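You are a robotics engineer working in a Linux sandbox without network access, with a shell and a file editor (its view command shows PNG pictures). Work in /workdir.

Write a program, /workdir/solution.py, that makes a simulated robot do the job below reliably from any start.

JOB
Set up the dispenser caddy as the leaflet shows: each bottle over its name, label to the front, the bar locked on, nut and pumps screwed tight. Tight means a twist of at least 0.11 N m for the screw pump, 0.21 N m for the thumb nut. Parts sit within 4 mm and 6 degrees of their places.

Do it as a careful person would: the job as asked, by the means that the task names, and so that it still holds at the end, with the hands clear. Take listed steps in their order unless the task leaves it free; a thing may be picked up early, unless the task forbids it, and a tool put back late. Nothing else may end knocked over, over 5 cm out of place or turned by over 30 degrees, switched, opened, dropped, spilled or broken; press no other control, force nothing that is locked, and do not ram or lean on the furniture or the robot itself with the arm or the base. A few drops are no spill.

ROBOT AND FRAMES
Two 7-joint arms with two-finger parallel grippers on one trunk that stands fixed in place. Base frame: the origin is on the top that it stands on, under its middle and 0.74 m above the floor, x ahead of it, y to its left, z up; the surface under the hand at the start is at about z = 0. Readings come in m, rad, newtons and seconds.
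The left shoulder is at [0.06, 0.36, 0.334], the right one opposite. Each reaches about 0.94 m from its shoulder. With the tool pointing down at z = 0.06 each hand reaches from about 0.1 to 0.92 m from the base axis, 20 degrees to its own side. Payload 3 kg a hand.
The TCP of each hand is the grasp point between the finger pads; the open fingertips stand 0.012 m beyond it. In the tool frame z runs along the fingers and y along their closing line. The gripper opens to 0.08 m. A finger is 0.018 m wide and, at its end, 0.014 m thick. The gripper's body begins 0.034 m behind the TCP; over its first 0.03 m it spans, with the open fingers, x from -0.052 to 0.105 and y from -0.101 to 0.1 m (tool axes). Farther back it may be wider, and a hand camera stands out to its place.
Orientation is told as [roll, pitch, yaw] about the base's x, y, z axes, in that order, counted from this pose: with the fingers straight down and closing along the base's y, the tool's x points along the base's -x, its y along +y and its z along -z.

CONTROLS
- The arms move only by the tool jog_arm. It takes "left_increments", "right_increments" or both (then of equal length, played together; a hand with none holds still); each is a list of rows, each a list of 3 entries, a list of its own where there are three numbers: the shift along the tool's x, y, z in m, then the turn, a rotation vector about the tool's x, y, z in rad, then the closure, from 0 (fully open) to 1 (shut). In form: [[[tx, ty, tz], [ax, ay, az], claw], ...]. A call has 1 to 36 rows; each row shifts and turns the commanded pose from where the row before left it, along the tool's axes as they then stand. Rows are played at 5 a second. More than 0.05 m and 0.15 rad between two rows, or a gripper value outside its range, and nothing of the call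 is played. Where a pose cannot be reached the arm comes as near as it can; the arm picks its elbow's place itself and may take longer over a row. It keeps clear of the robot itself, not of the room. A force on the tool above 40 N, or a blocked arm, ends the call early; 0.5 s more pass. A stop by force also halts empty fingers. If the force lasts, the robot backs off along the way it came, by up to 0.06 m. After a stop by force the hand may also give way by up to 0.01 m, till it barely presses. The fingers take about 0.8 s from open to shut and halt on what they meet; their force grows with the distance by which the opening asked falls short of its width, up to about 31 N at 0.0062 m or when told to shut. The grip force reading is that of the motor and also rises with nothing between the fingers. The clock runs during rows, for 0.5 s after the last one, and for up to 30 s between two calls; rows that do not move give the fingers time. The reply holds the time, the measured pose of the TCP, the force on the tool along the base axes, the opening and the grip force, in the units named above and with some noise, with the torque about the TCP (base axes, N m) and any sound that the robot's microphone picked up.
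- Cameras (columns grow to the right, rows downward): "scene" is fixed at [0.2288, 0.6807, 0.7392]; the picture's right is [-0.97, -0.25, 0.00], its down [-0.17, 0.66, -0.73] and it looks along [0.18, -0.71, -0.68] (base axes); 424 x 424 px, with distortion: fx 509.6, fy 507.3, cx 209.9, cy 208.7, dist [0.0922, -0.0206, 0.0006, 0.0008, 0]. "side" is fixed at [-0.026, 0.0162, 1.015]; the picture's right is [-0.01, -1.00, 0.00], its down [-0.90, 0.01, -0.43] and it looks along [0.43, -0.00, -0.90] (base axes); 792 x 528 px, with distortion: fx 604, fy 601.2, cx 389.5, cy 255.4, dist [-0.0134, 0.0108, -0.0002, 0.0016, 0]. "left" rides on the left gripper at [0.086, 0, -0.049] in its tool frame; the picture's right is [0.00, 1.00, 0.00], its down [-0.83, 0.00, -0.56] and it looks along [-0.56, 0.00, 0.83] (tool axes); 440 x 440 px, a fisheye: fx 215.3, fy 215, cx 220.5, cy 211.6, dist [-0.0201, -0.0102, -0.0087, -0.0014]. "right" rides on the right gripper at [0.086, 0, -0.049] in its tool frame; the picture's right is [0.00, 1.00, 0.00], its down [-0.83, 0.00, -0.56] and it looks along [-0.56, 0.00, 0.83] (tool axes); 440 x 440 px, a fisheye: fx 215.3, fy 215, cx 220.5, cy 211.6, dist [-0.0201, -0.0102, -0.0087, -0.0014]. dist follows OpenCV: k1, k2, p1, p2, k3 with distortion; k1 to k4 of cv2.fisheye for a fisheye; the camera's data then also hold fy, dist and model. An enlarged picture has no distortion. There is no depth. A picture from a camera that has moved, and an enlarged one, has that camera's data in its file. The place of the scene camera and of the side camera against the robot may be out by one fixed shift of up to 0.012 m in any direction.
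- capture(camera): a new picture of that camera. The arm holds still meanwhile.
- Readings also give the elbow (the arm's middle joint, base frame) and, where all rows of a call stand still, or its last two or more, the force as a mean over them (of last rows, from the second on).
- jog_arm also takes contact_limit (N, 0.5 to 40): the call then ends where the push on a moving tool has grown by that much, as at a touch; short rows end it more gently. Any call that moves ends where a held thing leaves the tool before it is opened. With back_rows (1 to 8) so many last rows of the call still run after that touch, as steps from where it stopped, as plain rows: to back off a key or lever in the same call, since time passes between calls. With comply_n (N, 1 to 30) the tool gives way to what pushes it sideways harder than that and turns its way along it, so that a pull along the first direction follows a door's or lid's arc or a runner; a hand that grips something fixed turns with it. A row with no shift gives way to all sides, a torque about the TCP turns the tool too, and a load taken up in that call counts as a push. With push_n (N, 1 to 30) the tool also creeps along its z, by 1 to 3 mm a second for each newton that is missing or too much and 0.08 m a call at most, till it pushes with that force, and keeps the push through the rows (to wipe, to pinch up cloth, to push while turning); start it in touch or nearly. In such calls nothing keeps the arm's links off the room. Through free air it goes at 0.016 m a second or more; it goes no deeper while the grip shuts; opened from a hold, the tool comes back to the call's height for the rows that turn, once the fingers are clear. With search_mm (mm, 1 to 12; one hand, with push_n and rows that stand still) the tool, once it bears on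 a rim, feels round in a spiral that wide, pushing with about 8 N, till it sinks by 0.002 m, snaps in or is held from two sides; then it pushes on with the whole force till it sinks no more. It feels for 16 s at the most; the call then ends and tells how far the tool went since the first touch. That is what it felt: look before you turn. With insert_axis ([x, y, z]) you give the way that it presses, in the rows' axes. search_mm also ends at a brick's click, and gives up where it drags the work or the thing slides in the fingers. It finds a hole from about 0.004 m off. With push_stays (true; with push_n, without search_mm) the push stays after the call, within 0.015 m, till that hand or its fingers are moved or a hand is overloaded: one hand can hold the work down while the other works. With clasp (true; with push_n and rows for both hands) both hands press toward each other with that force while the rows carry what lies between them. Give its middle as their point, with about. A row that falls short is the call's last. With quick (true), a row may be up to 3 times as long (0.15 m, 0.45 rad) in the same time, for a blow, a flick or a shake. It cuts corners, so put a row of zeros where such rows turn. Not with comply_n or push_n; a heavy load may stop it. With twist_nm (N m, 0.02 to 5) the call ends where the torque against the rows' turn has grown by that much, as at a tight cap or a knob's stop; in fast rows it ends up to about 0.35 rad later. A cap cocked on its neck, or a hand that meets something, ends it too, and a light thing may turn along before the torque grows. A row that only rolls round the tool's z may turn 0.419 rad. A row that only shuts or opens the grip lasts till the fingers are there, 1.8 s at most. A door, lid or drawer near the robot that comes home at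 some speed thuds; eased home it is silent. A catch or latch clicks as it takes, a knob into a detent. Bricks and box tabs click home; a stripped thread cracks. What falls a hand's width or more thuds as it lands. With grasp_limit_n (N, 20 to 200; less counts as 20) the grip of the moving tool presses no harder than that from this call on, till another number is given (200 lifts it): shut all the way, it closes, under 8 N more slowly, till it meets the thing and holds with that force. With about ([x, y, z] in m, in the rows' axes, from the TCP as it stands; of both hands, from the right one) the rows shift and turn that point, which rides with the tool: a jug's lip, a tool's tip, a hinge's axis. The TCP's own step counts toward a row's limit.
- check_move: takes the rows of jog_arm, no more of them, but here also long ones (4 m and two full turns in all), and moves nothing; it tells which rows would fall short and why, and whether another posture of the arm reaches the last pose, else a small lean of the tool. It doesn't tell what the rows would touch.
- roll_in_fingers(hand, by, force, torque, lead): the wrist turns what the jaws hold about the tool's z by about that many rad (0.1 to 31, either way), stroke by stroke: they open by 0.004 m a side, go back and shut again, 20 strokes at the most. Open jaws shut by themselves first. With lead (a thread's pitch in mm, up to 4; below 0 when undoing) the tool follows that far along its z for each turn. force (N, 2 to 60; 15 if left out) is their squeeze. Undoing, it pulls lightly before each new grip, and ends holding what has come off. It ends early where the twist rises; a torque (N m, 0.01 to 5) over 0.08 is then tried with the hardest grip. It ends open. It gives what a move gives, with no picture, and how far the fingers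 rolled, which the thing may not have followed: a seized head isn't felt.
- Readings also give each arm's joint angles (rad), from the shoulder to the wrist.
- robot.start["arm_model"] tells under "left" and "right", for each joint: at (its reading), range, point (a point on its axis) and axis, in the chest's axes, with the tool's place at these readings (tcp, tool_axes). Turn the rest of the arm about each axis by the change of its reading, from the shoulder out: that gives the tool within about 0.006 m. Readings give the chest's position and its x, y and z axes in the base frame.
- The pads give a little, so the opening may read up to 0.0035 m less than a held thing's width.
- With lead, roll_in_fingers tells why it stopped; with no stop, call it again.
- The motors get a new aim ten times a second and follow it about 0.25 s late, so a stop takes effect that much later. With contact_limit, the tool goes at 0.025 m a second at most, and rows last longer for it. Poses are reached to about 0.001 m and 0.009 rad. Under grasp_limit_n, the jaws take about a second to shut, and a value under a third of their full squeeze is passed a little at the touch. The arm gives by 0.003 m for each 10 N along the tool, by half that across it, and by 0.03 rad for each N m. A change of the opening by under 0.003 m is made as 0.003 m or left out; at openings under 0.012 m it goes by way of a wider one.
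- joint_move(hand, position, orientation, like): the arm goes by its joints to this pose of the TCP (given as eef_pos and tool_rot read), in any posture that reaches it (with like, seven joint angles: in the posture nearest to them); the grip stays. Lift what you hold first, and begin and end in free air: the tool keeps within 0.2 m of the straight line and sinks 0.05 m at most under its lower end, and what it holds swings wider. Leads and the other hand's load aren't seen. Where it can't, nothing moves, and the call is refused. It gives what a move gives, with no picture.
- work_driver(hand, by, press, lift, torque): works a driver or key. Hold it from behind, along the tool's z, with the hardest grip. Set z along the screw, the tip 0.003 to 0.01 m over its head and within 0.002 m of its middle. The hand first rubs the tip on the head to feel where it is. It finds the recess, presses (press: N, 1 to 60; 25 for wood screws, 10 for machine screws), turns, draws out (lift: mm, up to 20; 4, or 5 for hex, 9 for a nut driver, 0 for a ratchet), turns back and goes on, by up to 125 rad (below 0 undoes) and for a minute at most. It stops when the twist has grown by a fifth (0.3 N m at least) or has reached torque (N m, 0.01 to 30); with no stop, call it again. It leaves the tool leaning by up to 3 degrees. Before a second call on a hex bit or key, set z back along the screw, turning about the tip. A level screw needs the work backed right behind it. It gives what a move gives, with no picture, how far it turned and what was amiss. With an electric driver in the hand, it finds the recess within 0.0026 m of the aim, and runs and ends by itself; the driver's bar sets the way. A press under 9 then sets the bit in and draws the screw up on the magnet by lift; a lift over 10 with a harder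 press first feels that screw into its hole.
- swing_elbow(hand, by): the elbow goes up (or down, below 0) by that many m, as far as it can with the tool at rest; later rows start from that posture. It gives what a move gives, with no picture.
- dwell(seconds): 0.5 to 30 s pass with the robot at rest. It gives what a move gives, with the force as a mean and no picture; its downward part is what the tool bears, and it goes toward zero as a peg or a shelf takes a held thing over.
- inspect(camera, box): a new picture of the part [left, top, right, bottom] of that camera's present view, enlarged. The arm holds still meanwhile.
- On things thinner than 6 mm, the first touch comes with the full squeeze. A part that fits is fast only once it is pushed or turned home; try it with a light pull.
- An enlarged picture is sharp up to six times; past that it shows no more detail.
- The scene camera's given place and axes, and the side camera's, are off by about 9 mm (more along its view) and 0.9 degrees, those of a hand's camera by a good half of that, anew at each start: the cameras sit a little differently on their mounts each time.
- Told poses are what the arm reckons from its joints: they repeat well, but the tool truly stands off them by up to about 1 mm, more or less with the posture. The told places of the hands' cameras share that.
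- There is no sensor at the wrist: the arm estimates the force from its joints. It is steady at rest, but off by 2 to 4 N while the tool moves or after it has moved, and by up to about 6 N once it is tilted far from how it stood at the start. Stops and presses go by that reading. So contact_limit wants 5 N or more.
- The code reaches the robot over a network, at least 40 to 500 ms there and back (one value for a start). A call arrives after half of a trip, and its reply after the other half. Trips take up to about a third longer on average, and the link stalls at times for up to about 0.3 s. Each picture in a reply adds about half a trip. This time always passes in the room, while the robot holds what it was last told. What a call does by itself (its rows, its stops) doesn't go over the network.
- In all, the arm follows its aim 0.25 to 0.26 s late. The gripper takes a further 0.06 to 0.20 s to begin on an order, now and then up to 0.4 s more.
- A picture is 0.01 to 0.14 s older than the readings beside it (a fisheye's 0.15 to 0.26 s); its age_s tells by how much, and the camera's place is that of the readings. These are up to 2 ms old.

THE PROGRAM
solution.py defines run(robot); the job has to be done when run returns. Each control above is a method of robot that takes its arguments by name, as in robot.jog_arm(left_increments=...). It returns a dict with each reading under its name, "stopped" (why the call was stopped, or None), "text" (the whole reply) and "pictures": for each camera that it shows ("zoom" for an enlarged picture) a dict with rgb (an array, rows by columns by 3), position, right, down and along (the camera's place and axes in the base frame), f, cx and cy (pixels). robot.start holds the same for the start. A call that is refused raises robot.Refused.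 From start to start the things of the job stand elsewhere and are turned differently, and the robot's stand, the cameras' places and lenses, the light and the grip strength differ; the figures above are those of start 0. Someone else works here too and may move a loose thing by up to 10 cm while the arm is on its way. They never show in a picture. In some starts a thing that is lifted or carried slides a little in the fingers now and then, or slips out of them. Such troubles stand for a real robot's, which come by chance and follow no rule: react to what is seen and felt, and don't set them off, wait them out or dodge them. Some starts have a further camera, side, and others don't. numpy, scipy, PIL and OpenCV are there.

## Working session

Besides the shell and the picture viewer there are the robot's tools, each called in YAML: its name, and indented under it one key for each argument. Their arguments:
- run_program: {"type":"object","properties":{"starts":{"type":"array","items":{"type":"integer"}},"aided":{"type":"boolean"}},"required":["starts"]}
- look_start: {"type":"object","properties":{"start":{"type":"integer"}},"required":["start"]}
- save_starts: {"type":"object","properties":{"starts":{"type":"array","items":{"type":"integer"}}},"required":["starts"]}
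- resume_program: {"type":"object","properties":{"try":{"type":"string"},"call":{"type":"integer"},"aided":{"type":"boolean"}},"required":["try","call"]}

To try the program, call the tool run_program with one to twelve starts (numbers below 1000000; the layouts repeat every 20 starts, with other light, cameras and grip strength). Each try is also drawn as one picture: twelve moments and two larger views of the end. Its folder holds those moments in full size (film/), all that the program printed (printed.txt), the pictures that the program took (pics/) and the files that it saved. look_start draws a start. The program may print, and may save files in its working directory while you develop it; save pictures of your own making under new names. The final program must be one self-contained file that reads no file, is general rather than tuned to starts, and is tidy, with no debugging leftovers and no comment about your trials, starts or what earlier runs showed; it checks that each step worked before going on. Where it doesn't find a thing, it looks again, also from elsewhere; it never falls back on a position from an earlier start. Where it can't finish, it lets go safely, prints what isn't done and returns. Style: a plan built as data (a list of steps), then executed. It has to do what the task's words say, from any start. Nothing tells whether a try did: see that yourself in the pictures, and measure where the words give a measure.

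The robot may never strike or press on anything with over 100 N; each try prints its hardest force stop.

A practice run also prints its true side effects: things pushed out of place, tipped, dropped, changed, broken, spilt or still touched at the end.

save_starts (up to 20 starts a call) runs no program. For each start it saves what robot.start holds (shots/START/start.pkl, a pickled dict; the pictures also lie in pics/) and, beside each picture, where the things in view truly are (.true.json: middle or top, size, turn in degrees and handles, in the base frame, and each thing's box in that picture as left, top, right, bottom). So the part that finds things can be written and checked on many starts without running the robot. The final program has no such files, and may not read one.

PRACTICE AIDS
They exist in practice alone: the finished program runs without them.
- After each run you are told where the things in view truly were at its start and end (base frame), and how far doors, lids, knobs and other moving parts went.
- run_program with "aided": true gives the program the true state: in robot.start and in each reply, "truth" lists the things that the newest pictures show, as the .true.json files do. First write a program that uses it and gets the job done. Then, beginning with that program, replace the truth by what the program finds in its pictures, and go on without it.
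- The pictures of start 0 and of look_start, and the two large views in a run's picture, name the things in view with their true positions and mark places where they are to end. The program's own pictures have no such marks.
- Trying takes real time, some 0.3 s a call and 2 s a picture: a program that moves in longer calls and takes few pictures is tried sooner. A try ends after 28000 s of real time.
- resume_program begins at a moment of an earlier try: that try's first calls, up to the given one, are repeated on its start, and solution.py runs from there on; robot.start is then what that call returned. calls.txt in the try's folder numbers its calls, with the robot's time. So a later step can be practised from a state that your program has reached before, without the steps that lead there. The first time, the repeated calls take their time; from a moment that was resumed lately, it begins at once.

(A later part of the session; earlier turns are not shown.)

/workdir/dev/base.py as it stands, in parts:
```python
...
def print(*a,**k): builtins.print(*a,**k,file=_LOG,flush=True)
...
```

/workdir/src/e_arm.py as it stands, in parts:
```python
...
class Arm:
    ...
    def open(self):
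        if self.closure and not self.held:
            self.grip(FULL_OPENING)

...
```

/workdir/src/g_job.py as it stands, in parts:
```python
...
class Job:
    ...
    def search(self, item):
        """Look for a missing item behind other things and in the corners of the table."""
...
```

run_program:
  starts: [111,112,114,115,116,117,118,120,121,122,124,127]
  aided: true

```text
start 111: the program ran to its end; ended at 2264 s after 1409 calls; force stops 0; side effects: none; picture: runs/051_start111/film.png
truly, at the start (base frame, m): dispenser caddy middle [0.341, 0.027, 0.059], turned -114.0 degrees; shampoo bottle middle [0.313, 0.393, 0.056], turned -54.0 degrees; conditioner bottle middle [0.123, 0.192, 0.056], turned -107.0 degrees; body wash bottle middle [0.296, 0.247, 0.056], turned -119.0 degrees; locking bar middle [0.212, 0.047, 0.015], turned -94.0 degrees; screw pump middle [0.323, -0.165, 0.076], turned -84.0 degrees; screw pump middle [0.339, -0.228, 0.076], turned -76.0 degrees; screw pump middle [0.38, -0.366, 0.011], turned 53.0 degrees; thumb nut middle [0.169, -0.226, 0.011], turned -57.0 degrees; leaflet middle [0.583, 0.031, 0.133], turned -84.0 degrees; pump stand middle [0.348, -0.226, 0.047], turned -76.0 degrees
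truly, at the end (base frame, m): dispenser caddy middle [0.355, 0.105, 0.059], turned -116.0 degrees; shampoo bottle middle [0.397, 0.192, 0.064], turned -118.0 degrees; conditioner bottle middle [0.367, 0.129, 0.064], turned -118.0 degrees; body wash bottle middle [0.336, 0.066, 0.064], turned -118.0 degrees; locking bar middle [0.353, 0.103, 0.101], turned -116.0 degrees; screw pump middle [0.389, 0.196, 0.09], turned -115.0 degrees; screw pump middle [0.358, 0.133, 0.09], turned -115.0 degrees; screw pump middle [0.328, 0.07, 0.09], turned -120.0 degrees; thumb nut middle [0.307, 0.004, 0.115], turned -84.0 degrees
56 trouble: the views of the right camera do not agree

start 112: the program ran to its end; ended at 1977 s after 1218 calls; force stops 0; side effects: none; picture: runs/051_start112/film.png
truly, at the start (base frame, m): dispenser caddy middle [0.417, 0.049, 0.059], turned 69.0 degrees; shampoo bottle middle [0.387, 0.375, 0.056], turned -67.0 degrees; conditioner bottle middle [0.272, 0.252, 0.056], turned -115.0 degrees; body wash bottle middle [0.352, 0.302, 0.056], turned -96.0 degrees; locking bar middle [0.253, 0.057, 0.015], turned -104.0 degrees; screw pump middle [0.432, -0.201, 0.076], turned -106.0 degrees; screw pump middle [0.423, -0.266, 0.076], turned -98.0 degrees; screw pump middle [0.414, -0.33, 0.076], turned -90.0 degrees; thumb nut middle [0.179, -0.112, 0.011], turned -113.0 degrees; pump stand middle [0.432, -0.267, 0.047], turned -98.0 degrees; leaflet middle [0.625, -0.007, 0.133], turned -93.0 degrees; bar rest middle [0.252, 0.052, 0.006], turned -104.0 degrees
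truly, at the end (base frame, m): dispenser caddy middle [0.416, 0.05, 0.059], turned 70.0 degrees; shampoo bottle middle [0.384, -0.041, 0.064], turned 68.0 degrees; conditioner bottle middle [0.408, 0.025, 0.064], turned 68.0 degrees; body wash bottle middle [0.431, 0.091, 0.064], turned 68.0 degrees; locking bar middle [0.417, 0.053, 0.101], turned 71.0 degrees; screw pump middle [0.416, 0.022, 0.09], turned 71.0 degrees; screw pump middle [0.393, -0.044, 0.09], turned 71.0 degrees; screw pump middle [0.44, 0.088, 0.09], turned 71.0 degrees; thumb nut middle [0.454, 0.155, 0.115], turned -45.0 degrees

start 114: the program ran to its end; ended at 2037 s after 1269 calls; force stops 0; side effects: none; picture: runs/051_start114/film.png
truly, at the start (base frame, m): dispenser caddy middle [0.385, 0.04, 0.059], turned -87.0 degrees; shampoo bottle middle [0.404, 0.334, 0.056], turned 159.0 degrees; conditioner bottle middle [0.312, 0.241, 0.056], turned -94.0 degrees; body wash bottle middle [0.461, 0.234, 0.056], turned 137.0 degrees; locking bar middle [0.246, 0.017, 0.015], turned -105.0 degrees; screw pump middle [0.389, -0.214, 0.076], turned -86.0 degrees; screw pump middle [0.403, -0.277, 0.076], turned -78.0 degrees; screw pump middle [0.443, -0.376, 0.013], turned 108.0 degrees; thumb nut middle [0.261, -0.146, 0.011], turned -90.0 degrees; leaflet middle [0.627, 0.096, 0.133], turned -85.0 degrees; pump stand middle [0.412, -0.276, 0.047], turned -78.0 degrees
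truly, at the end (base frame, m): dispenser caddy middle [0.384, 0.036, 0.059], turned -87.0 degrees; shampoo bottle middle [0.379, 0.131, 0.064], turned -89.0 degrees; conditioner bottle middle [0.383, 0.061, 0.064], turned -89.0 degrees; body wash bottle middle [0.386, -0.008, 0.064], turned -89.0 degrees; locking bar middle [0.385, 0.032, 0.101], turned -87.0 degrees; screw pump middle [0.37, 0.131, 0.09], turned -88.0 degrees; screw pump middle [0.374, 0.061, 0.09], turned -87.0 degrees; screw pump middle [0.377, -0.009, 0.09], turned -86.0 degrees; thumb nut middle [0.39, -0.076, 0.115], turned 22.0 degrees

start 115: the program ran to its end; ended at 1898 s after 1238 calls; force stops 0; side effects: none; picture: runs/051_start115/film.png
truly, at the start (base frame, m): dispenser caddy middle [0.376, 0.051, 0.059], turned -89.0 degrees; shampoo bottle middle [0.299, 0.354, 0.056], turned -105.0 degrees; conditioner bottle middle [0.291, 0.257, 0.056], turned -93.0 degrees; body wash bottle middle [0.487, 0.192, 0.056], turned 174.0 degrees; locking bar middle [0.21, 0.017, 0.015], turned -85.0 degrees; screw pump middle [0.407, -0.213, 0.076], turned -88.0 degrees; screw pump middle [0.418, -0.277, 0.076], turned -80.0 degrees; screw pump middle [0.43, -0.397, 0.011], turned 43.0 degrees; thumb nut middle [0.298, -0.22, 0.011], turned 152.0 degrees; leaflet middle [0.652, 0.092, 0.133], turned -91.0 degrees; pump stand middle [0.427, -0.276, 0.047], turned -80.0 degrees
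truly, at the end (base frame, m): dispenser caddy middle [0.373, 0.052, 0.059], turned -91.0 degrees; shampoo bottle middle [0.374, 0.148, 0.064], turned -93.0 degrees; conditioner bottle middle [0.373, 0.078, 0.064], turned -93.0 degrees; body wash bottle middle [0.372, 0.008, 0.064], turned -93.0 degrees; locking bar middle [0.373, 0.049, 0.101], turned -91.0 degrees; screw pump middle [0.365, 0.148, 0.09], turned -90.0 degrees; screw pump middle [0.364, 0.079, 0.09], turned -91.0 degrees; screw pump middle [0.363, 0.009, 0.09], turned -94.0 degrees; thumb nut middle [0.371, -0.06, 0.115], turned 54.0 degrees

start 116: the program ran to its end; ended at 2314 s after 1308 calls; force stops 1, the hardest at 40 N; side effects: none; picture: runs/051_start116/film.png
truly, at the start (base frame, m): dispenser caddy middle [0.376, 0.046, 0.059], turned 98.0 degrees; shampoo bottle middle [0.266, 0.395, 0.056], turned 161.0 degrees; conditioner bottle middle [0.324, 0.276, 0.056], turned -44.0 degrees; body wash bottle middle [0.446, 0.233, 0.056], turned -85.0 degrees; locking bar middle [0.226, 0.115, 0.015], turned -81.0 degrees; screw pump middle [0.374, -0.222, 0.076], turned -71.0 degrees; screw pump middle [0.404, -0.28, 0.076], turned -63.0 degrees; screw pump middle [0.472, -0.403, 0.011], turned -77.0 degrees; thumb nut middle [0.268, -0.119, 0.011], turned -107.0 degrees; leaflet middle [0.597, 0.093, 0.133], turned -86.0 degrees; pump stand middle [0.412, -0.275, 0.047], turned -63.0 degrees; bar rest middle [0.226, 0.109, 0.006], turned -81.0 degrees
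truly, at the end (base frame, m): dispenser caddy middle [0.375, 0.046, 0.059], turned 98.0 degrees; shampoo bottle middle [0.389, -0.049, 0.064], turned 96.0 degrees; conditioner bottle middle [0.379, 0.02, 0.064], turned 96.0 degrees; body wash bottle middle [0.369, 0.09, 0.064], turned 96.0 degrees; locking bar middle [0.375, 0.05, 0.101], turned 98.0 degrees; screw pump middle [0.388, 0.022, 0.09], turned 99.0 degrees; screw pump middle [0.398, -0.048, 0.09], turned 97.0 degrees; screw pump middle [0.378, 0.091, 0.09], turned 98.0 degrees; thumb nut middle [0.36, 0.157, 0.115], turned 170.0 degrees

start 117: the program ran to its end; ended at 2638 s after 1346 calls; force stops 0; side effects: none; picture: runs/051_start117/film.png
truly, at the start (base frame, m): dispenser caddy middle [0.393, 0.112, 0.059], turned -109.0 degrees; shampoo bottle middle [0.226, 0.433, 0.056], turned 112.0 degrees; conditioner bottle middle [0.219, 0.324, 0.056], turned -34.0 degrees; body wash bottle middle [0.38, 0.308, 0.056], turned -57.0 degrees; locking bar middle [0.216, 0.104, 0.015], turned -87.0 degrees; screw pump middle [0.395, -0.114, 0.075], turned 164.0 degrees; screw pump middle [0.367, -0.218, 0.076], turned -99.0 degrees; screw pump middle [0.351, -0.34, 0.011], turned 14.0 degrees; thumb nut middle [0.267, -0.09, 0.011], turned 177.0 degrees; leaflet middle [0.634, 0.069, 0.133], turned -84.0 degrees; pump stand middle [0.376, -0.22, 0.047], turned -99.0 degrees
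truly, at the end (base frame, m): dispenser caddy middle [0.393, 0.115, 0.059], turned -110.0 degrees; shampoo bottle middle [0.426, 0.206, 0.064], turned -112.0 degrees; conditioner bottle middle [0.402, 0.14, 0.064], turned -112.0 degrees; body wash bottle middle [0.378, 0.074, 0.064], turned -112.0 degrees; locking bar middle [0.391, 0.113, 0.101], turned -110.0 degrees; screw pump middle [0.393, 0.143, 0.09], turned -110.0 degrees; screw pump middle [0.418, 0.21, 0.09], turned -116.0 degrees; screw pump middle [0.369, 0.077, 0.09], turned -110.0 degrees; thumb nut middle [0.355, 0.01, 0.115], turned 135.0 degrees

start 118: the program ran to its end; ended at 2993 s after 1708 calls; force stops 0; side effects: none; picture: runs/051_start118/film.png
truly, at the start (base frame, m): dispenser caddy middle [0.419, 0.016, 0.059], turned -105.0 degrees; shampoo bottle middle [0.432, 0.36, 0.056], turned -91.0 degrees; conditioner bottle middle [0.255, 0.238, 0.056], turned -69.0 degrees; body wash bottle middle [0.442, 0.254, 0.056], turned 15.0 degrees; locking bar middle [0.234, 0.008, 0.015], turned -82.0 degrees; screw pump middle [0.412, -0.209, 0.076], turned -75.0 degrees; screw pump middle [0.438, -0.269, 0.076], turned -67.0 degrees; screw pump middle [0.464, -0.329, 0.076], turned -59.0 degrees; thumb nut middle [0.298, -0.212, 0.011], turned -126.0 degrees; pump stand middle [0.446, -0.266, 0.047], turned -67.0 degrees; leaflet middle [0.622, 0.185, 0.133], turned -86.0 degrees
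truly, at the end (base frame, m): dispenser caddy middle [0.417, 0.019, 0.059], turned -106.0 degrees; shampoo bottle middle [0.444, 0.111, 0.064], turned -108.0 degrees; conditioner bottle middle [0.425, 0.043, 0.064], turned -108.0 degrees; body wash bottle middle [0.405, -0.024, 0.064], turned -108.0 degrees; locking bar middle [0.417, 0.015, 0.101], turned -106.0 degrees; screw pump middle [0.436, 0.113, 0.09], turned -107.0 degrees; screw pump middle [0.416, 0.046, 0.09], turned -106.0 degrees; screw pump middle [0.396, -0.021, 0.09], turned -105.0 degrees; thumb nut middle [0.386, -0.089, 0.115], turned -17.0 degrees
355 trouble: the nut has slipped
643 trouble: the nut has slipped
694 trouble: the nut has slipped

start 120: the program ran to its end; ended at 2200 s after 1423 calls; force stops 0; side effects: none; picture: runs/051_start120/film.png
truly, at the start (base frame, m): dispenser caddy middle [0.432, 0.071, 0.059], turned -83.0 degrees; shampoo bottle middle [0.422, 0.335, 0.056], turned 16.0 degrees; conditioner bottle middle [0.237, 0.285, 0.056], turned -98.0 degrees; body wash bottle middle [0.419, 0.258, 0.056], turned -114.0 degrees; locking bar middle [0.302, 0.086, 0.015], turned -88.0 degrees; screw pump middle [0.405, -0.15, 0.021], turned 19.0 degrees; screw pump middle [0.428, -0.246, 0.076], turned -84.0 degrees; screw pump middle [0.457, -0.35, 0.011], turned 69.0 degrees; thumb nut middle [0.253, -0.116, 0.011], turned -94.0 degrees; pump stand middle [0.437, -0.245, 0.047], turned -84.0 degrees; leaflet middle [0.617, 0.033, 0.133], turned -91.0 degrees
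truly, at the end (base frame, m): dispenser caddy middle [0.433, 0.071, 0.059], turned -82.0 degrees; shampoo bottle middle [0.42, 0.166, 0.064], turned -84.0 degrees; conditioner bottle middle [0.429, 0.097, 0.064], turned -84.0 degrees; body wash bottle middle [0.439, 0.027, 0.064], turned -84.0 degrees; locking bar middle [0.434, 0.067, 0.101], turned -82.0 degrees; screw pump middle [0.42, 0.095, 0.09], turned -83.0 degrees; screw pump middle [0.411, 0.164, 0.09], turned -82.0 degrees; screw pump middle [0.43, 0.027, 0.09], turned -87.0 degrees; thumb nut middle [0.448, -0.04, 0.115], turned -65.0 degrees

start 121: the program ran to its end; ended at 2208 s after 1366 calls; force stops 0; side effects: none; picture: runs/051_start121/film.png
truly, at the start (base frame, m): dispenser caddy middle [0.357, 0.076, 0.059], turned -84.0 degrees; shampoo bottle middle [0.23, 0.439, 0.056], turned 95.0 degrees; conditioner bottle middle [0.205, 0.284, 0.056], turned -25.0 degrees; body wash bottle middle [0.372, 0.269, 0.056], turned -107.0 degrees; locking bar middle [0.26, 0.023, 0.015], turned -96.0 degrees; screw pump middle [0.434, -0.148, 0.076], turned -122.0 degrees; screw pump middle [0.407, -0.208, 0.076], turned -114.0 degrees; screw pump middle [0.368, -0.369, 0.011], turned -81.0 degrees; thumb nut middle [0.192, -0.057, 0.011], turned -75.0 degrees; leaflet middle [0.612, 0.164, 0.133], turned -82.0 degrees; pump stand middle [0.415, -0.212, 0.047], turned -114.0 degrees
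truly, at the end (base frame, m): dispenser caddy middle [0.352, 0.074, 0.059], turned -87.0 degrees; shampoo bottle middle [0.347, 0.169, 0.064], turned -89.0 degrees; conditioner bottle middle [0.35, 0.099, 0.064], turned -89.0 degrees; body wash bottle middle [0.354, 0.03, 0.064], turned -89.0 degrees; locking bar middle [0.352, 0.071, 0.101], turned -88.0 degrees; screw pump middle [0.341, 0.099, 0.09], turned -88.0 degrees; screw pump middle [0.338, 0.169, 0.09], turned -89.0 degrees; screw pump middle [0.345, 0.03, 0.09], turned -90.0 degrees; thumb nut middle [0.357, -0.038, 0.115], turned -159.0 degrees
779 trouble: there is no clear way for the left arm
963 trouble: there is no clear way for the left arm

start 122: the program ran to its end; ended at 2408 s after 1372 calls; force stops 1, the hardest at 40 N; side effects: none; picture: runs/051_start122/film.png
truly, at the start (base frame, m): dispenser caddy middle [0.432, 0.065, 0.059], turned -101.0 degrees; shampoo bottle middle [0.244, 0.395, 0.056], turned -9.0 degrees; conditioner bottle middle [0.159, 0.254, 0.056], turned 132.0 degrees; body wash bottle middle [0.332, 0.253, 0.056], turned -97.0 degrees; locking bar middle [0.262, 0.017, 0.015], turned -77.0 degrees; screw pump middle [0.367, -0.148, 0.076], turned -94.0 degrees; screw pump middle [0.372, -0.213, 0.076], turned -86.0 degrees; screw pump middle [0.393, -0.402, 0.011], turned -5.0 degrees; thumb nut middle [0.259, -0.174, 0.011], turned -114.0 degrees; leaflet middle [0.643, 0.074, 0.133], turned -89.0 degrees; pump stand middle [0.381, -0.213, 0.047], turned -86.0 degrees
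truly, at the end (base frame, m): dispenser caddy middle [0.429, 0.059, 0.059], turned -101.0 degrees; shampoo bottle middle [0.448, 0.153, 0.064], turned -103.0 degrees; conditioner bottle middle [0.434, 0.085, 0.064], turned -103.0 degrees; body wash bottle middle [0.421, 0.016, 0.064], turned -103.0 degrees; locking bar middle [0.428, 0.056, 0.101], turned -101.0 degrees; screw pump middle [0.425, 0.086, 0.09], turned -99.0 degrees; screw pump middle [0.439, 0.155, 0.09], turned -102.0 degrees; screw pump middle [0.412, 0.018, 0.09], turned -101.0 degrees; thumb nut middle [0.407, -0.051, 0.115], turned 48.0 degrees

start 124: the program ran to its end; ended at 2235 s after 1423 calls; force stops 0; side effects: none; picture: runs/051_start124/film.png
truly, at the start (base frame, m): dispenser caddy middle [0.327, 0.064, 0.059], turned -77.0 degrees; shampoo bottle middle [0.223, 0.414, 0.056], turned -128.0 degrees; conditioner bottle middle [0.262, 0.285, 0.056], turned -91.0 degrees; body wash bottle middle [0.342, 0.247, 0.056], turned -95.0 degrees; locking bar middle [0.18, 0.123, 0.015], turned -85.0 degrees; screw pump middle [0.353, -0.143, 0.076], turned -84.0 degrees; screw pump middle [0.369, -0.206, 0.076], turned -76.0 degrees; screw pump middle [0.41, -0.356, 0.011], turned -95.0 degrees; thumb nut middle [0.225, -0.077, 0.011], turned -9.0 degrees; leaflet middle [0.515, 0.129, 0.133], turned -88.0 degrees; pump stand middle [0.378, -0.204, 0.047], turned -76.0 degrees
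truly, at the end (base frame, m): dispenser caddy middle [0.326, 0.062, 0.059], turned -77.0 degrees; shampoo bottle middle [0.305, 0.156, 0.064], turned -80.0 degrees; conditioner bottle middle [0.32, 0.088, 0.064], turned -80.0 degrees; body wash bottle middle [0.335, 0.019, 0.064], turned -80.0 degrees; locking bar middle [0.326, 0.059, 0.101], turned -78.0 degrees; screw pump middle [0.311, 0.086, 0.09], turned -77.0 degrees; screw pump middle [0.296, 0.154, 0.09], turned -78.0 degrees; screw pump middle [0.326, 0.018, 0.09], turned -80.0 degrees; thumb nut middle [0.35, -0.047, 0.115], turned 112.0 degrees

start 127: the program ran to its end; ended at 1186 s after 663 calls; force stops 0; side effects: pd bar on the floor; picture: runs/051_start127/film.png
truly, at the start (base frame, m): dispenser caddy middle [0.34, -0.055, 0.059], turned -82.0 degrees; shampoo bottle middle [0.271, 0.279, 0.056], turned -65.0 degrees; conditioner bottle middle [0.122, 0.123, 0.056], turned -106.0 degrees; body wash bottle middle [0.215, 0.12, 0.056], turned 3.0 degrees; locking bar middle [0.133, -0.106, 0.015], turned -118.0 degrees; screw pump middle [0.256, -0.292, 0.076], turned -98.0 degrees; screw pump middle [0.256, -0.357, 0.076], turned -90.0 degrees; screw pump middle [0.24, -0.51, 0.011], turned -125.0 degrees; thumb nut middle [0.241, -0.218, 0.011], turned -72.0 degrees; leaflet middle [0.529, -0.035, 0.133], turned -94.0 degrees; pump stand middle [0.265, -0.357, 0.047], turned -90.0 degrees
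truly, at the end (base frame, m): dispenser caddy middle [0.34, -0.051, 0.059], turned -82.0 degrees; shampoo bottle middle [0.326, 0.045, 0.064], turned -83.0 degrees; conditioner bottle middle [0.336, -0.024, 0.064], turned -82.0 degrees; body wash bottle middle [0.346, -0.094, 0.064], turned -82.0 degrees; locking bar middle [0.118, 0.708, -0.737], turned 14.0 degrees; screw pump middle [0.256, -0.292, 0.076], turned -98.0 degrees; screw pump middle [0.256, -0.357, 0.076], turned -90.0 degrees; screw pump middle [0.24, -0.51, 0.011], turned -125.0 degrees; thumb nut middle [0.241, -0.218, 0.011], turned -72.0 degrees
309 trouble: the bar is not where it was
320 trouble: the bar has slipped
363 trouble: the bar or the caddy is not where it was
476 trouble: the bar or the caddy is not where it was
519 trouble: the bar or the caddy is not where it was
608 trouble: the bar or the caddy is not where it was
661 trouble: the bar or the caddy is not where it was
663 NOT DONE: lay the bar over the necks and the stud
663 NOT DONE: screw the nut tight
663 NOT DONE: screw a pump tight on the shampoo
663 NOT DONE: screw a pump tight on the conditioner
663 NOT DONE: screw a pump tight on the body wash
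663 NOT DONE: check the finished caddy
```

```bash
cd /workdir; ls runs/051_start127 | head -30; grep -v check_move runs/051_start127/log.txt | sed -n '52,80p' | cut -c1-230
```

```text
calls.pkl
calls.txt
film
film.png
log.txt
pics
printed.txt
solution.py
state_106.pkl
state_150.pkl
state_161.pkl
state_208.pkl
state_218.pkl
state_263.pkl
state_273.pkl
[ 248   411  880] SET body wash bottle True z -0.5 on caddy
[ 263   430  896]  locate body wash bottle v2 s0.6 m0.89 o0.72 sc43 [345.3 -98.5   8. ] y-82 t0.0 err[-1.7 -0.5  0. ] dy0 T0
[ 263   430  896]  label True [None, 42.0, 1.3, None, 1.4, None, None, None] [345.3 -98.5   8. ] y-82 t0.0 err[-1.7 -0.5  0. ] dy0 T0
[ 263   430  896] ## done: stand the body wash over its name, label to the front
[ 273   443  909]  locate bar v2 s0.9 m0.93 o0.82 sc100 [ 132.7 -106.2   12. ] y-118 t0.0 err[-0.3 -0.2  0. ] dy0 T0
[ 277   451  914] PICK bar left spot[ 3.5  0.  13.2] z[ 0.26  0.   -0.97] x[-0.97  0.   -0.26] out [ 0.  0. 30.]
[ 287   464  923]  refit bar s0.9 m0.93 o0.81 d [-0.1 -0.6  0. ] [ 0.   0.  -0.3] [ 132.6 -106.8   12. ] y-118 t0.0 err[-0.4 -0.8  0. ] dy0 T0
[ 299   480  940]  refit bar s0.9 m0.96 o0.74 d [-0.5  0.1 -3.3] [0.4 0.1 0. ] [280.1 -66.1 144.8] y-82 t0.6 err[ 0.1 -0.2 -0.2] dy0 T0
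[ 299   480  941]  refit caddy s0.1 m0.89 o0.71 d [ 0.8 -0.6  0. ] [ 0.   0.  -0.5] [340.5 -54.8   0. ] y-82 t0.0 err[0.5 0.2 1. ] dy-0 T0
[ 303   487  948]  refit bar s0.9 m0.97 o0.75 d [ 0.1 -0.4 -0.3] [0. 0. 0.] [340.3 -58.1 129.5] y-82 t0.3 err[ 0.3 -1.1 -0.5] dy0 T1
[ 305   489  961]    > jog_arm l [0.342, -0.0606, 0.1189] [-0.7, -4.3, -1.4] stopped in row 34 (left hand): CONTACT
[ 309   500  968]  refit bar s-0.4 m0.14 o0.44 d [-0.   0.3  0.8] [ 9.4  1.3 -0. ] [340.7 -57.4 130.1] y-82 t9.5 err[-0.2 -0.9  0.1] dy-0 T11
[ 309   500  968] ## trouble: the bar is not where it was
[ 320   515  988]    > joint_move l [0.321, 0.5599, 0.5193] [0.7, -1.5, 0.2] heard: thud, thud | stopped (left hand): the held thing left the tool; the commanded pose is now the measured one
[ 320   517  988] ## trouble: the bar has slipped
[ 321   517  989]    > dwell r [0.3601, -0.3596, 0.56] [1.2, 0.8, 0.0] heard: thud
[ 337   539 1024]  locate bar v4 s-1.0 m0.00 o0.00 sc0 None
[ 351   570 1069]  locate bar v2 s0.3 m0.47 o0.53 sc1 [ 187.1 -326.1   30.5] y-147 t117.1 err[   70.5 -1036.3   766.2] dy-161 T0
[ 363   595 1098]  locate bar v2 s-1.0 m0.00 o0.00 sc0 None
[ 363   595 1098] ## trouble: the bar or the caddy is not where it was
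[ 380   628 1150]  locate bar v4 s-1.0 m0.00 o0.00 sc0 None
[ 394   659 1191]  locate bar v2 s0.1 m0.35 o0.37 sc0 [ 169.5 -342.8    0. ] y32 t0.0 err[   51.5 -1050.8   740. ] dy18 T0
[ 406   682 1220]  locate bar v2 s0.2 m0.36 o0.88 sc1 [322.6 -34.6  24.2] y-83 t17.7 err[ 205.5 -742.8  764.1] dy-97 T0
[ 418   703 1243]  locate bar v2 s-1.0 m0.00 o0.00 sc0 None
[ 429   718 1266]  locate bar v2 s0.2 m0.38 o0.73 sc1 [ 249.3 -386.2    0. ] y-100 t0.0 err[  131.3 -1094.2   740. ] dy-114 T0
[ 442   739 1292]  locate bar v2 s0.2 m0.43 o0.75 sc0 [363.3 -42.4  12. ] y81 t0.0 err[ 245.3 -750.4  752. ] dy67 T0
[ 452   760 1327]  locate bar v2 s0.3 m0.51 o0.58 sc1 [ 295.6 -381.8   12. ] y-91 t0.0 err[  177.6 -1089.8   752. ] dy-105 T0
[ 464   782 1355]  locate bar v2 s0.2 m0.46 o0.45 sc0 [  99.7 -377.4   24. ] y173 t0.0 err[  -18.3 -1085.4   764. ] dy159 T0
[ 476   804 1390]  locate bar v2 s0.2 m0.34 o0.68 sc1 [ 291.  -336.4    0. ] y90 t0.0 err[  173.  -1044.4   740. ] dy76 T0
```

View /workdir/runs/051_start127/film.png

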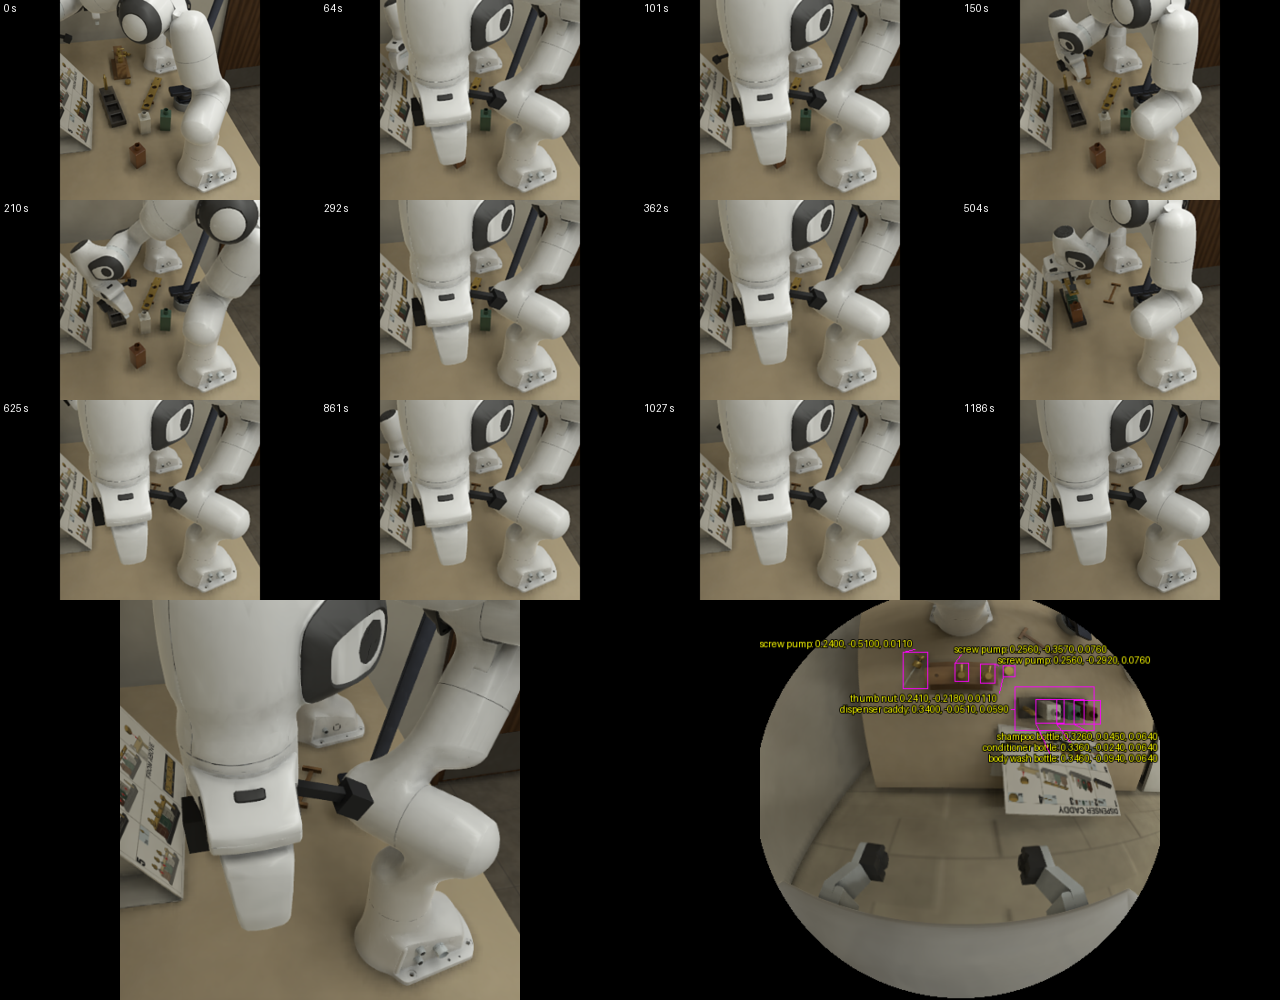

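```bash
cd /workdir && for d in runs/0{36,44,49,51}_*; do python3 - $d <<'E'
import sys,re
L=[l.rstrip() for l in open(sys.argv[1]+'/log.txt') if 'check_move' not in l]
out=[];on=False
for i,l in enumerate(L):
    if 'PICK bar' in l: on=True; rb=rc=None
    if on and 'refit bar' in l: rb=re.search(r'err\[([^\]]*)\]',l); rb=rb and [float(x) for x in rb.group(1).split()]; sb=l[l.index('refit bar')+10:][:18]
    if on and 'refit caddy' in l: rc=re.search(r'err\[([^\]]*)\]',l); rc=rc and [float(x) for x in rc.group(1).split()]
    if on and 'CONTACT' in l and rb and rc: out.append(f"C z{re.search(r'(0[.][0-9]+)[]]',l).group(1)} rel({rb[0]-rc[0]:.1f},{rb[1]-rc[1]:.1f})")
    if on and 'SET bar' in l:
        if 'caddy' in l: out.append(l[l.index('SET')+8:][:14]+(f' rel({rb[0]-rc[0]:.1f},{rb[1]-rc[1]:.1f})' if rb and rc else ''))
        on=False
    if on and 'trouble' in l: out.append(l[l.index('trouble')+9:][:30])
print(sys.argv[1][5:],out)
E
done 2>&1 | cut -c1-230
```

```text
036_start20 ['C z0.1071 rel(0.0,0.0)', 'True z -0.5 on rel(0.0,0.0)']
036_start25 ['C z0.1022 rel(-0.3,0.0)', 'True z -0.8 on rel(-0.3,0.0)']
036_start26 ['C z0.1022 rel(0.2,0.1)', 'True z -0.5 on rel(0.2,0.1)']
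036_start31 ['C z0.1118 rel(0.3,0.4)', 'True z -0.4 on rel(0.3,0.4)']
036_start32 ['C z0.1026 rel(-0.9,0.6)', 'True z -1.1 on rel(-0.9,0.6)']
036_start34 ['C z0.1024 rel(-0.1,0.4)', 'True z -0.5 on rel(-0.1,0.4)']
036_start35 ['C z0.1022 rel(-0.3,0.0)', 'True z -0.3 on rel(-0.3,0.0)']
036_start36 ['C z0.1107 rel(-0.5,0.3)', 'True z -0.2 on rel(-0.5,0.3)']
044_start22 ['True z -1.1 on rel(0.4,0.5)']
044_start23 ['C z0.1105 rel(-1.1,0.5)', 'C z0.1213 rel(-0.8,0.4)', 'C z0.1027 rel(-0.4,0.2)', 'True z -0.5 on rel(-0.4,0.2)']
044_start29 ['True z -0.8 on rel(0.2,1.1)']
044_start40 ['the left arm was stopped: stop', 'C z0.1018 rel(0.1,-1.1)', 'True z -0.4 on rel(0.1,-1.1)']
044_start45 ['C z0.1049 rel(-0.9,-0.5)', 'True z -0.5 on rel(-0.9,-0.5)']
044_start46 ['C z0.1026 rel(-0.3,-0.5)', 'True z -0.3 on rel(-0.3,-0.5)']
044_start54 ['C z0.1018 rel(-0.5,0.7)', 'True z -0.6 on rel(-0.5,0.7)']
044_start55 ['C z0.1027 rel(0.3,-1.2)', 'True z -0.6 on rel(0.3,-1.2)']
049_start100 []
049_start104 ['C z0.1221 rel(1.2,0.2)', 'C z0.1207 rel(1.8,-1.7)', 'C z0.1339 rel(2.3,-1.0)', 'C z0.1342 rel(1.9,-0.7)', 'C z0.134 rel(2.8,-0.9)', 'C z0.1333 rel(2.5,-1.3)', 'C z0.1131 rel(1.8,-0.5)', 'True z 0.3 on  rel(1.8,-0.5)
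049_start107 ['C z0.1136 rel(-1.2,0.8)', 'True z -0.5 on rel(-1.2,0.8)']
049_start110 ['C z0.1132 rel(-0.6,-0.7)', 'True z -0.3 on rel(-0.6,-0.7)']
049_start67 ['C z0.1167 rel(-0.4,-0.4)', 'True z -0.8 on rel(-0.4,-0.4)']
049_start79 ['C z0.1021 rel(0.6,-0.4)', 'True z -0.9 on rel(0.6,-0.4)']
049_start80 ['C z0.1113 rel(0.5,0.1)', 'True z -0.0 on rel(0.5,0.1)']
049_start84 ['C z0.1193 rel(0.1,2.4)', 'C z0.1196 rel(0.9,1.2)', 'the bar is not where it was', 'C z0.1214 rel(-0.9,2.6)', 'C z0.131 rel(-0.1,1.1)', 'C z0.1221 rel(0.4,2.0)', 'C z0.1118 rel(-0.5,2.9)', 'True z -0.5 on rel(-0.5,2.9
049_start87 ['False z 53.2 o rel(-1.4,-1.0)', 'the bar has slipped', 'the bar has slipped', 'C z0.1114 rel(-1.4,-0.2)', 'True z -0.9 on rel(-1.4,-0.2)']
049_start90 ['C z0.111 rel(0.7,0.4)', 'True z -0.8 on rel(0.7,0.4)']
049_start94 ['C z0.1025 rel(0.6,0.9)', 'True z -0.1 on rel(0.6,0.9)']
049_start97 ['C z0.1044 rel(-0.9,-0.3)', 'True z -0.4 on rel(-0.9,-0.3)']
051_start111 ['C z0.1114 rel(0.8,-0.7)', 'True z -0.5 on rel(0.8,-0.7)']
051_start112 ['True z -1.0 on rel(-0.5,-0.3)']
051_start114 ['True z -0.7 on rel(-0.1,0.5)']
051_start115 ['C z0.1018 rel(0.5,0.7)', 'True z -0.3 on rel(0.5,0.7)']
051_start116 ['C z0.1111 rel(-0.3,-0.3)', 'True z -0.2 on rel(-0.3,-0.3)']
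051_start117 ['C z0.1143 rel(-0.7,-1.2)', 'C z0.1147 rel(-1.1,-2.0)', 'C z0.1254 rel(-1.0,-1.9)', 'C z0.1148 rel(-0.4,-1.9)', 'C z0.1043 rel(-1.1,-2.0)', 'True z -1.2 on rel(-1.1,-2.0)']
051_start118 ['C z0.1019 rel(0.8,-0.2)', 'True z -0.5 on rel(0.8,-0.2)']
051_start120 ['C z0.1106 rel(-0.3,1.1)', 'True z -0.5 on rel(-0.3,1.1)']
051_start121 ['C z0.1108 rel(-0.6,-0.1)', 'True z -0.5 on rel(-0.6,-0.1)']
051_start122 ['True z -0.6 on rel(1.4,1.6)']
051_start124 ['C z0.1259 rel(0.5,0.4)', 'C z0.1279 rel(-0.2,0.6)', 'C z0.1215 rel(0.5,0.4)', 'C z0.1329 rel(0.4,0.2)', 'C z0.1115 rel(0.2,0.8)', 'True z -0.2 on rel(0.2,0.8)']
051_start127 ['C z0.1189 rel(-0.2,-1.3)', 'the bar is not where it was', 'the bar has slipped', 'the bar or the caddy is not wh', 'the bar or the caddy is not wh', 'the bar or the caddy is not wh', 'the bar or the caddy is not wh'
```

```bash
cd /workdir && for r in 116 122; do echo "== $r"; grep -v check_move runs/051_start$r/log.txt | grep -n -i -B5 -A4 "over 40\|above 40\|limit\|blocked\| N" | cut -c1-330 | head -24; done; echo == 121;  grep -v check_move runs/051_start121/log.txt | grep -B6 -A3 trouble | cut -c1-200
```

```text
== 116
10-[  94   158  389] table 0.71 -0.606 0.706
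11-[  94   158  478]  locate bar v4 s0.9 m0.91 o0.85 sc137 [222.2 115.4  12. ] y-81 t0.0 err[-3.8  0.4  0. ] dy-0 T0
12-[  94   158  504]  locate pump v4 s0.7 m0.83 o0.72 sc17 [ 410.6 -274.3   94. ] y-62 t0.0 err[-1.1  1.7 -0.5] dy1 T0
13-[  94   158  526]  locate pump v4 s0.6 m0.80 o0.68 sc16 [ 380.5 -217.9   94. ] y-69 t0.0 err[-1.6  0.9 -0.5] dy2 T0
14-[  94   158  604]  locate pump v4 s0.3 m0.52 o0.78 sc6 [ 450.5 -398.    14.5] y-77 t90.0 err[-1.6  1.5  0.1] dy0 T90
15:[  94   158  630]  locate nut v4 s0.6 m0.72 o0.81 sc12 [ 266.2 -118.4    0. ] y45 t0.0 err[-1.8  0.6 -0.5] dy152 T0
16-[  94   158  630] ## done: find the things on the table
17-[ 106   203  657]  locate shampoo bottle v2 s0.8 m0.90 o0.75 sc79 [267.6 394.8  -0. ] y-19 t0.0 err[ 1.6 -0.2 -0. ] dy-180 T0
18:[ 106   203  657]  label True [None, None, 0.5, None, 47.5, 55.6, None, 0.5] [267.6 394.8  -0. ] y161 t0.0 err[ 1.6 -0.2 -0. ] dy0 T0
19-[ 109   203  660] PICK shampoo bottle left spot[ 0.  0. 85.] z[ 0.    0.71 -0.71] x[0.   0.71 0.71] out [ 0.  0. 30.]
20-[ 116   216  667]  refit shampoo bottle s0.9 m0.95 o0.71 d [-1.  -0.8  0. ] [ 0.   0.  -0.4] [266.5 394.   -0. ] y161 t0.0 err[ 0.5 -1.  -0. ] dy-0 T0
21-[ 129   237  694]  refit shampoo bottle s0.8 m0.93 o0.73 d [0.2 0.2 0.5] [ 0.1  0.1 -0. ] [390.3 -49.2 138.3] y98 t0.2 err[-0.5 -0.3  0.3] dy0 T0
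22-[ 129   237  694]  refit caddy s0.7 m0.79 o0.85 d [-1.2 -0.1  0. ] [0.  0.  0.1] [375.7  45.7   0. ] y98 t0.0 err[-0.3 -0.3  0. ] dy0 T0
23-[ 133   245  708]  refit shampoo bottle s0.9 m0.94 o0.76 d [0.3 0.  0.2] [ 0.1  0.  -0. ] [390.1 -49.4  35.2] y98 t0.2 err[-0.7 -0.5  1.2] dy0 T0
24-[ 133   245  708]  refit caddy s0.7 m0.81 o0.83 d [0.2 0.6 0. ] [ 0.   0.  -0.1] [375.9  46.2   0. ] y98 t0.0 err[-0.1  0.2  0. ] dy0 T0
25-[ 137   249  730]    > jog_arm l [0.3892, -0.0484, 0.093] [-4.7, -1.9, 1.1] stopped in row 28 (left hand): CONTACT
26-[ 137   256  730] SET shampoo bottle True z 1.0 on caddy
27-[ 153   276  749]  locate shampoo bottle v2 s0.9 m0.93 o0.77 sc104 [391.  -48.6   8. ] y99 t0.0 err[ 1.  -0.6  0. ] dy-0 T0
28:[ 153   276  749]  label True [None, 46.9, 0.8, 0.6, 1.0, None, None, None] [391.  -48.6   8. ] y99 t0.0 err[ 1.  -0.6  0. ] dy-0 T0
29:[ 153   276  749] ## done: stand the shampoo over its name, label to the front
30-[ 163   288  762]  locate conditioner bottle v2 s0.8 m0.88 o0.79 sc76 [324.9 275.4  -0. ] y135 t0.0 err[ 0.9 -0.6 -0. ] dy179 T0
31:[ 163   288  762]  label True [0.6, 0.5, None, 0.5, None, None, 0.7, None] [324.9 275.4  -0. ] y-45 t0.0 err[ 0.9 -0.6 -0. ] dy-1 T0
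32-[ 166   288  769] PICK conditioner bottle left spot[ 0.   4.7 93.2] z[-0.   -0.5  -0.87] x[-0.   -0.87  0.5 ] out [ 0.  0. 30.]
33-[ 172   301  775]  refit conditioner bottle s0.9 m0.95 o0.77 d [-1.1 -0.7  0. ] [0.  0.  0.6] [323.8 274.8  -0. ] y-44 t0.0 err[-0.2 -1.2 -0. ] dy-0 T0
== 122
10-[  92   156  394] table 0.71 -0.606 0.739
11-[  92   156  481]  locate bar v4 s0.9 m0.95 o0.92 sc156 [259.5  16.9  12. ] y-77 t0.0 err[-2.5 -0.1  0. ] dy0 T0
12-[  92   156  506]  locate pump v4 s0.7 m0.85 o0.71 sc18 [ 377.9 -213.2   94. ] y-88 t0.0 err[-2.7 -0.6 -0.5] dy-2 T0
13-[  92   156  529]  locate pump v4 s0.7 m0.83 o0.70 sc17 [ 373.8 -148.5   94. ] y-95 t0.0 err[-1.9  0.2 -0.5] dy-1 T0
14-[  92   156  609]  locate pump v4 s0.5 m0.59 o0.84 sc11 [ 379.4 -421.5   14.5] y-4 t90.0 err[-4.2 -1.6  0.1] dy1 T90
15:[  92   156  637]  locate nut v4 s0.8 m0.83 o0.83 sc12 [ 256.6 -173.4    0. ] y161 t0.0 err[-2.4  0.6 -0.5] dy-85 T0
16-[  92   156  637] ## done: find the things on the table
17-[ 104   200  662]  locate shampoo bottle v2 s0.8 m0.87 o0.73 sc65 [245. 394.   0.] y80 t0.0 err[ 1. -1.  0.] dy89 T0
18:[ 104   200  662]  label True [1.2, 1.1, 1.1, None, None, None, None, 28.2] [245. 394.   0.] y-10 t0.0 err[ 1. -1.  0.] dy-1 T0
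19-[ 107   200  665] PICK shampoo bottle left spot[ 0.  0. 85.] z[-0.71  0.   -0.71] x[-0.71  0.    0.71] out [ 0.  0. 30.]
20-[ 113   212  671]  refit shampoo bottle s0.8 m0.83 o0.76 d [-0.9  0.9  0. ] [0.  0.  0.4] [244.  394.9   0. ] y-9 t0.0 err[ 0.  -0.1  0. ] dy-0 T0
21-[ 125   230  693]  refit shampoo bottle s0.9 m0.95 o0.78 d [0.1 0.1 0.1] [-0.1 -0.1  0. ] [450.2 158.7 138.2] y-101 t0.2 err[ 0.2 -0.1  0.2] dy0 T0
22-[ 125   230  693]  refit caddy s0.2 m0.59 o0.90 d [0.1 0.5 0. ] [ 0.   0.  -0.2] [431.9  65.2   0. ] y-101 t0.0 err[-0.1  0.2  0. ] dy-0 T0
23-[ 129   238  707]  refit shampoo bottle s0.9 m0.96 o0.77 d [ 0.4  0.  -0.1] [-0. -0.  0.] [450.7 159.7  34.1] y-101 t0.3 err[0.5 0.5 0.1] dy-0 T0
24-[ 129   238  707]  refit caddy s0.4 m0.72 o0.89 d [-0.3 -0.2  0. ] [0. 0. 0.] [431.6  65.    0. ] y-101 t0.0 err[-0.4  0.   0. ] dy-0 T0
25-[ 133   242  725]    > jog_arm l [0.4506, 0.1595, 0.0929] [-1.4, 1.8, 1.6] stopped in row 29 (left hand): CONTACT
26-[ 133   249  725] SET shampoo bottle True z 0.3 on caddy
27-[ 150   272  747]  locate shampoo bottle v2 s0.7 m0.92 o0.75 sc92 [449.8 159.5   8. ] y-101 t0.0 err[-0.2  0.5  0. ] dy0 T0
28:[ 150   272  747]  label True [None, 53.5, None, None, None, None, 1.4, None] [449.8 159.5   8. ] y-101 t0.0 err[-0.2  0.5  0. ] dy0 T0
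29:[ 150   272  747] ## done: stand the shampoo over its name, label to the front
30-[ 162   294  766]  locate conditioner bottle v2 s0.7 m0.88 o0.64 sc49 [158.9 255.2   0. ] y41 t0.0 err[-0.1  1.2  0. ] dy-91 T0
31:[ 162   294  766]  label True [1.1, None, 40.3, None, None, None, None, 1.0] [158.9 255.2   0. ] y131 t0.0 err[-0.1  1.2  0. ] dy-1 T0
32-[ 165   294  866] PICK conditioner bottle left spot[-6.7  0.  76.7] z[ 0.71  0.   -0.71] x[-0.71  0.   -0.71] out [ 0.  0. 30.]
33-[ 174   344  878]  refit conditioner bottle s0.3 m0.94 o0.83 d [-0.   0.7  0. ] [0.  0.  1.1] [158.8 255.9   0. ] y132 t0.0 err[-0.2  1.9  0. ] dy-0 T0
== 121
[ 755  1228 1870]  refit caddy s0.7 m0.82 o0.80 d [ 0.1 -0.1  0. ] [ 0.  0. -0.] [350.5  74.2   0. ] y-87 t0.0 err[-1.5  0.2  1. ] dy-0 T0
[ 755  1228 1870]  refit nut s0.3 m0.93 o0.62 d [ 0.8  0.2 -0.5] [0. 0. 0.] [356.8 -37.4 103.5] y-105 t0.0 err[-1.2  0.6 -1. ] dy49 T0
[ 767  1247 1896]  refit caddy s0.5 m0.73 o0.80 d [-0.1  0.1  0. ] [0.  0.  0.1] [350.3  74.3   0. ] y-87 t0.0 err[-1.7  0.3  1. ] dy-0 T0
[ 767  1247 1897]  refit nut s0.3 m0.92 o0.61 d [ 0.5 -0.2 -0.4] [0. 0. 0.] [356.6 -37.7 103.4] y-130 t0.0 err[-1.4  0.3 -1.1] dy29 T0
[ 767  1247 1897] ## done: screw the nut tight
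[ 779  1259 1912]  locate pump v2 s0.6 m0.82 o0.64 sc27 [ 415.  -211.8   94. ] y-114 t0.0 err[ 0.1 -0.2 -0.5] dy-0 T0
[ 779  1259 1919] ## trouble: there is no clear way for the left arm
[ 807  1309 1959]  locate pump v2 s0.7 m0.83 o0.75 sc31 [ 440.1 -152.3   94. ] y-121 t0.0 err[-1.4  0.2 -0.5] dy1 T0
[ 810  1309 1969] PICK pump right spot[ 0.   0.  18.5] z[ 0.  0. -1.] x[0.5  0.87 0.  ] out [  0.   0. 108.]
[ 816  1327 1975]  refit pump s0.9 m0.92 o0.75 d [0.6 0.1 0. ] [0.  0.  0.6] [ 440.6 -152.2   94. ] y-121 t0.0 err[-0.8  0.2 -0.5] dy1 T0
--
[ 938  1518 2190]  refit caddy s0.6 m0.77 o0.79 d [0.1 0.1 0. ] [0. 0. 0.] [351.3  74.1   0. ] y-87 t0.0 err[-0.7  0.1  3.5] dy-0 T0
[ 938  1518 2192]  refit pump s0.5 m0.85 o0.72 d [-0.1 -0.1 -0. ] [ 0.   0.  -1.8] [349.8 100.  108. ] y-83 t0.0 err[ 0.2  1.  -0.5] dy-1 T0
[ 950  1538 2213]  refit caddy s0.6 m0.77 o0.76 d [-0.2 -0.3  0. ] [0.  0.  0.1] [351.   73.8   0. ] y-87 t0.0 err[-1.  -0.2  3.5] dy0 T0
[ 950  1538 2214]  refit pump s0.4 m0.84 o0.73 d [-0.1  0.2  0.6] [ 0.   0.  -4.7] [349.6 100.  107.9] y-88 t0.0 err[-0.1  0.7 -0.6] dy-0 T0
[ 950  1538 2214] ## done: screw a pump tight on the conditioner
[ 963  1553 2231]  locate pump v2 s0.6 m0.82 o0.68 sc27 [ 414.9 -211.2   94. ] y-115 t0.0 err[-0.   0.4 -0.5] dy-1 T0
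[ 963  1553 2235] ## trouble: there is no clear way for the left arm
[ 993  1609 2281]  locate pump v2 s0.7 m0.81 o0.77 sc30 [ 414.1 -210.7   94. ] y-113 t0.0 err[-0.9  0.7 -0.5] dy1 T0
[ 996  1609 2298] PICK pump right spot[ 0.6  1.1 20.8] z[-0.13 -0.22 -0.97] x[ 0.48  0.84 -0.26] out [  0.   0. 108.]
[1002  1627 2303]  refit pump s0.7 m0.84 o0.77 d [0.1 0.8 0. ] [0.  0.  1.1] [ 414.2 -210.    94. ] y-112 t0.0 err[-0.8  1.3 -0.5] dy2 T0
```

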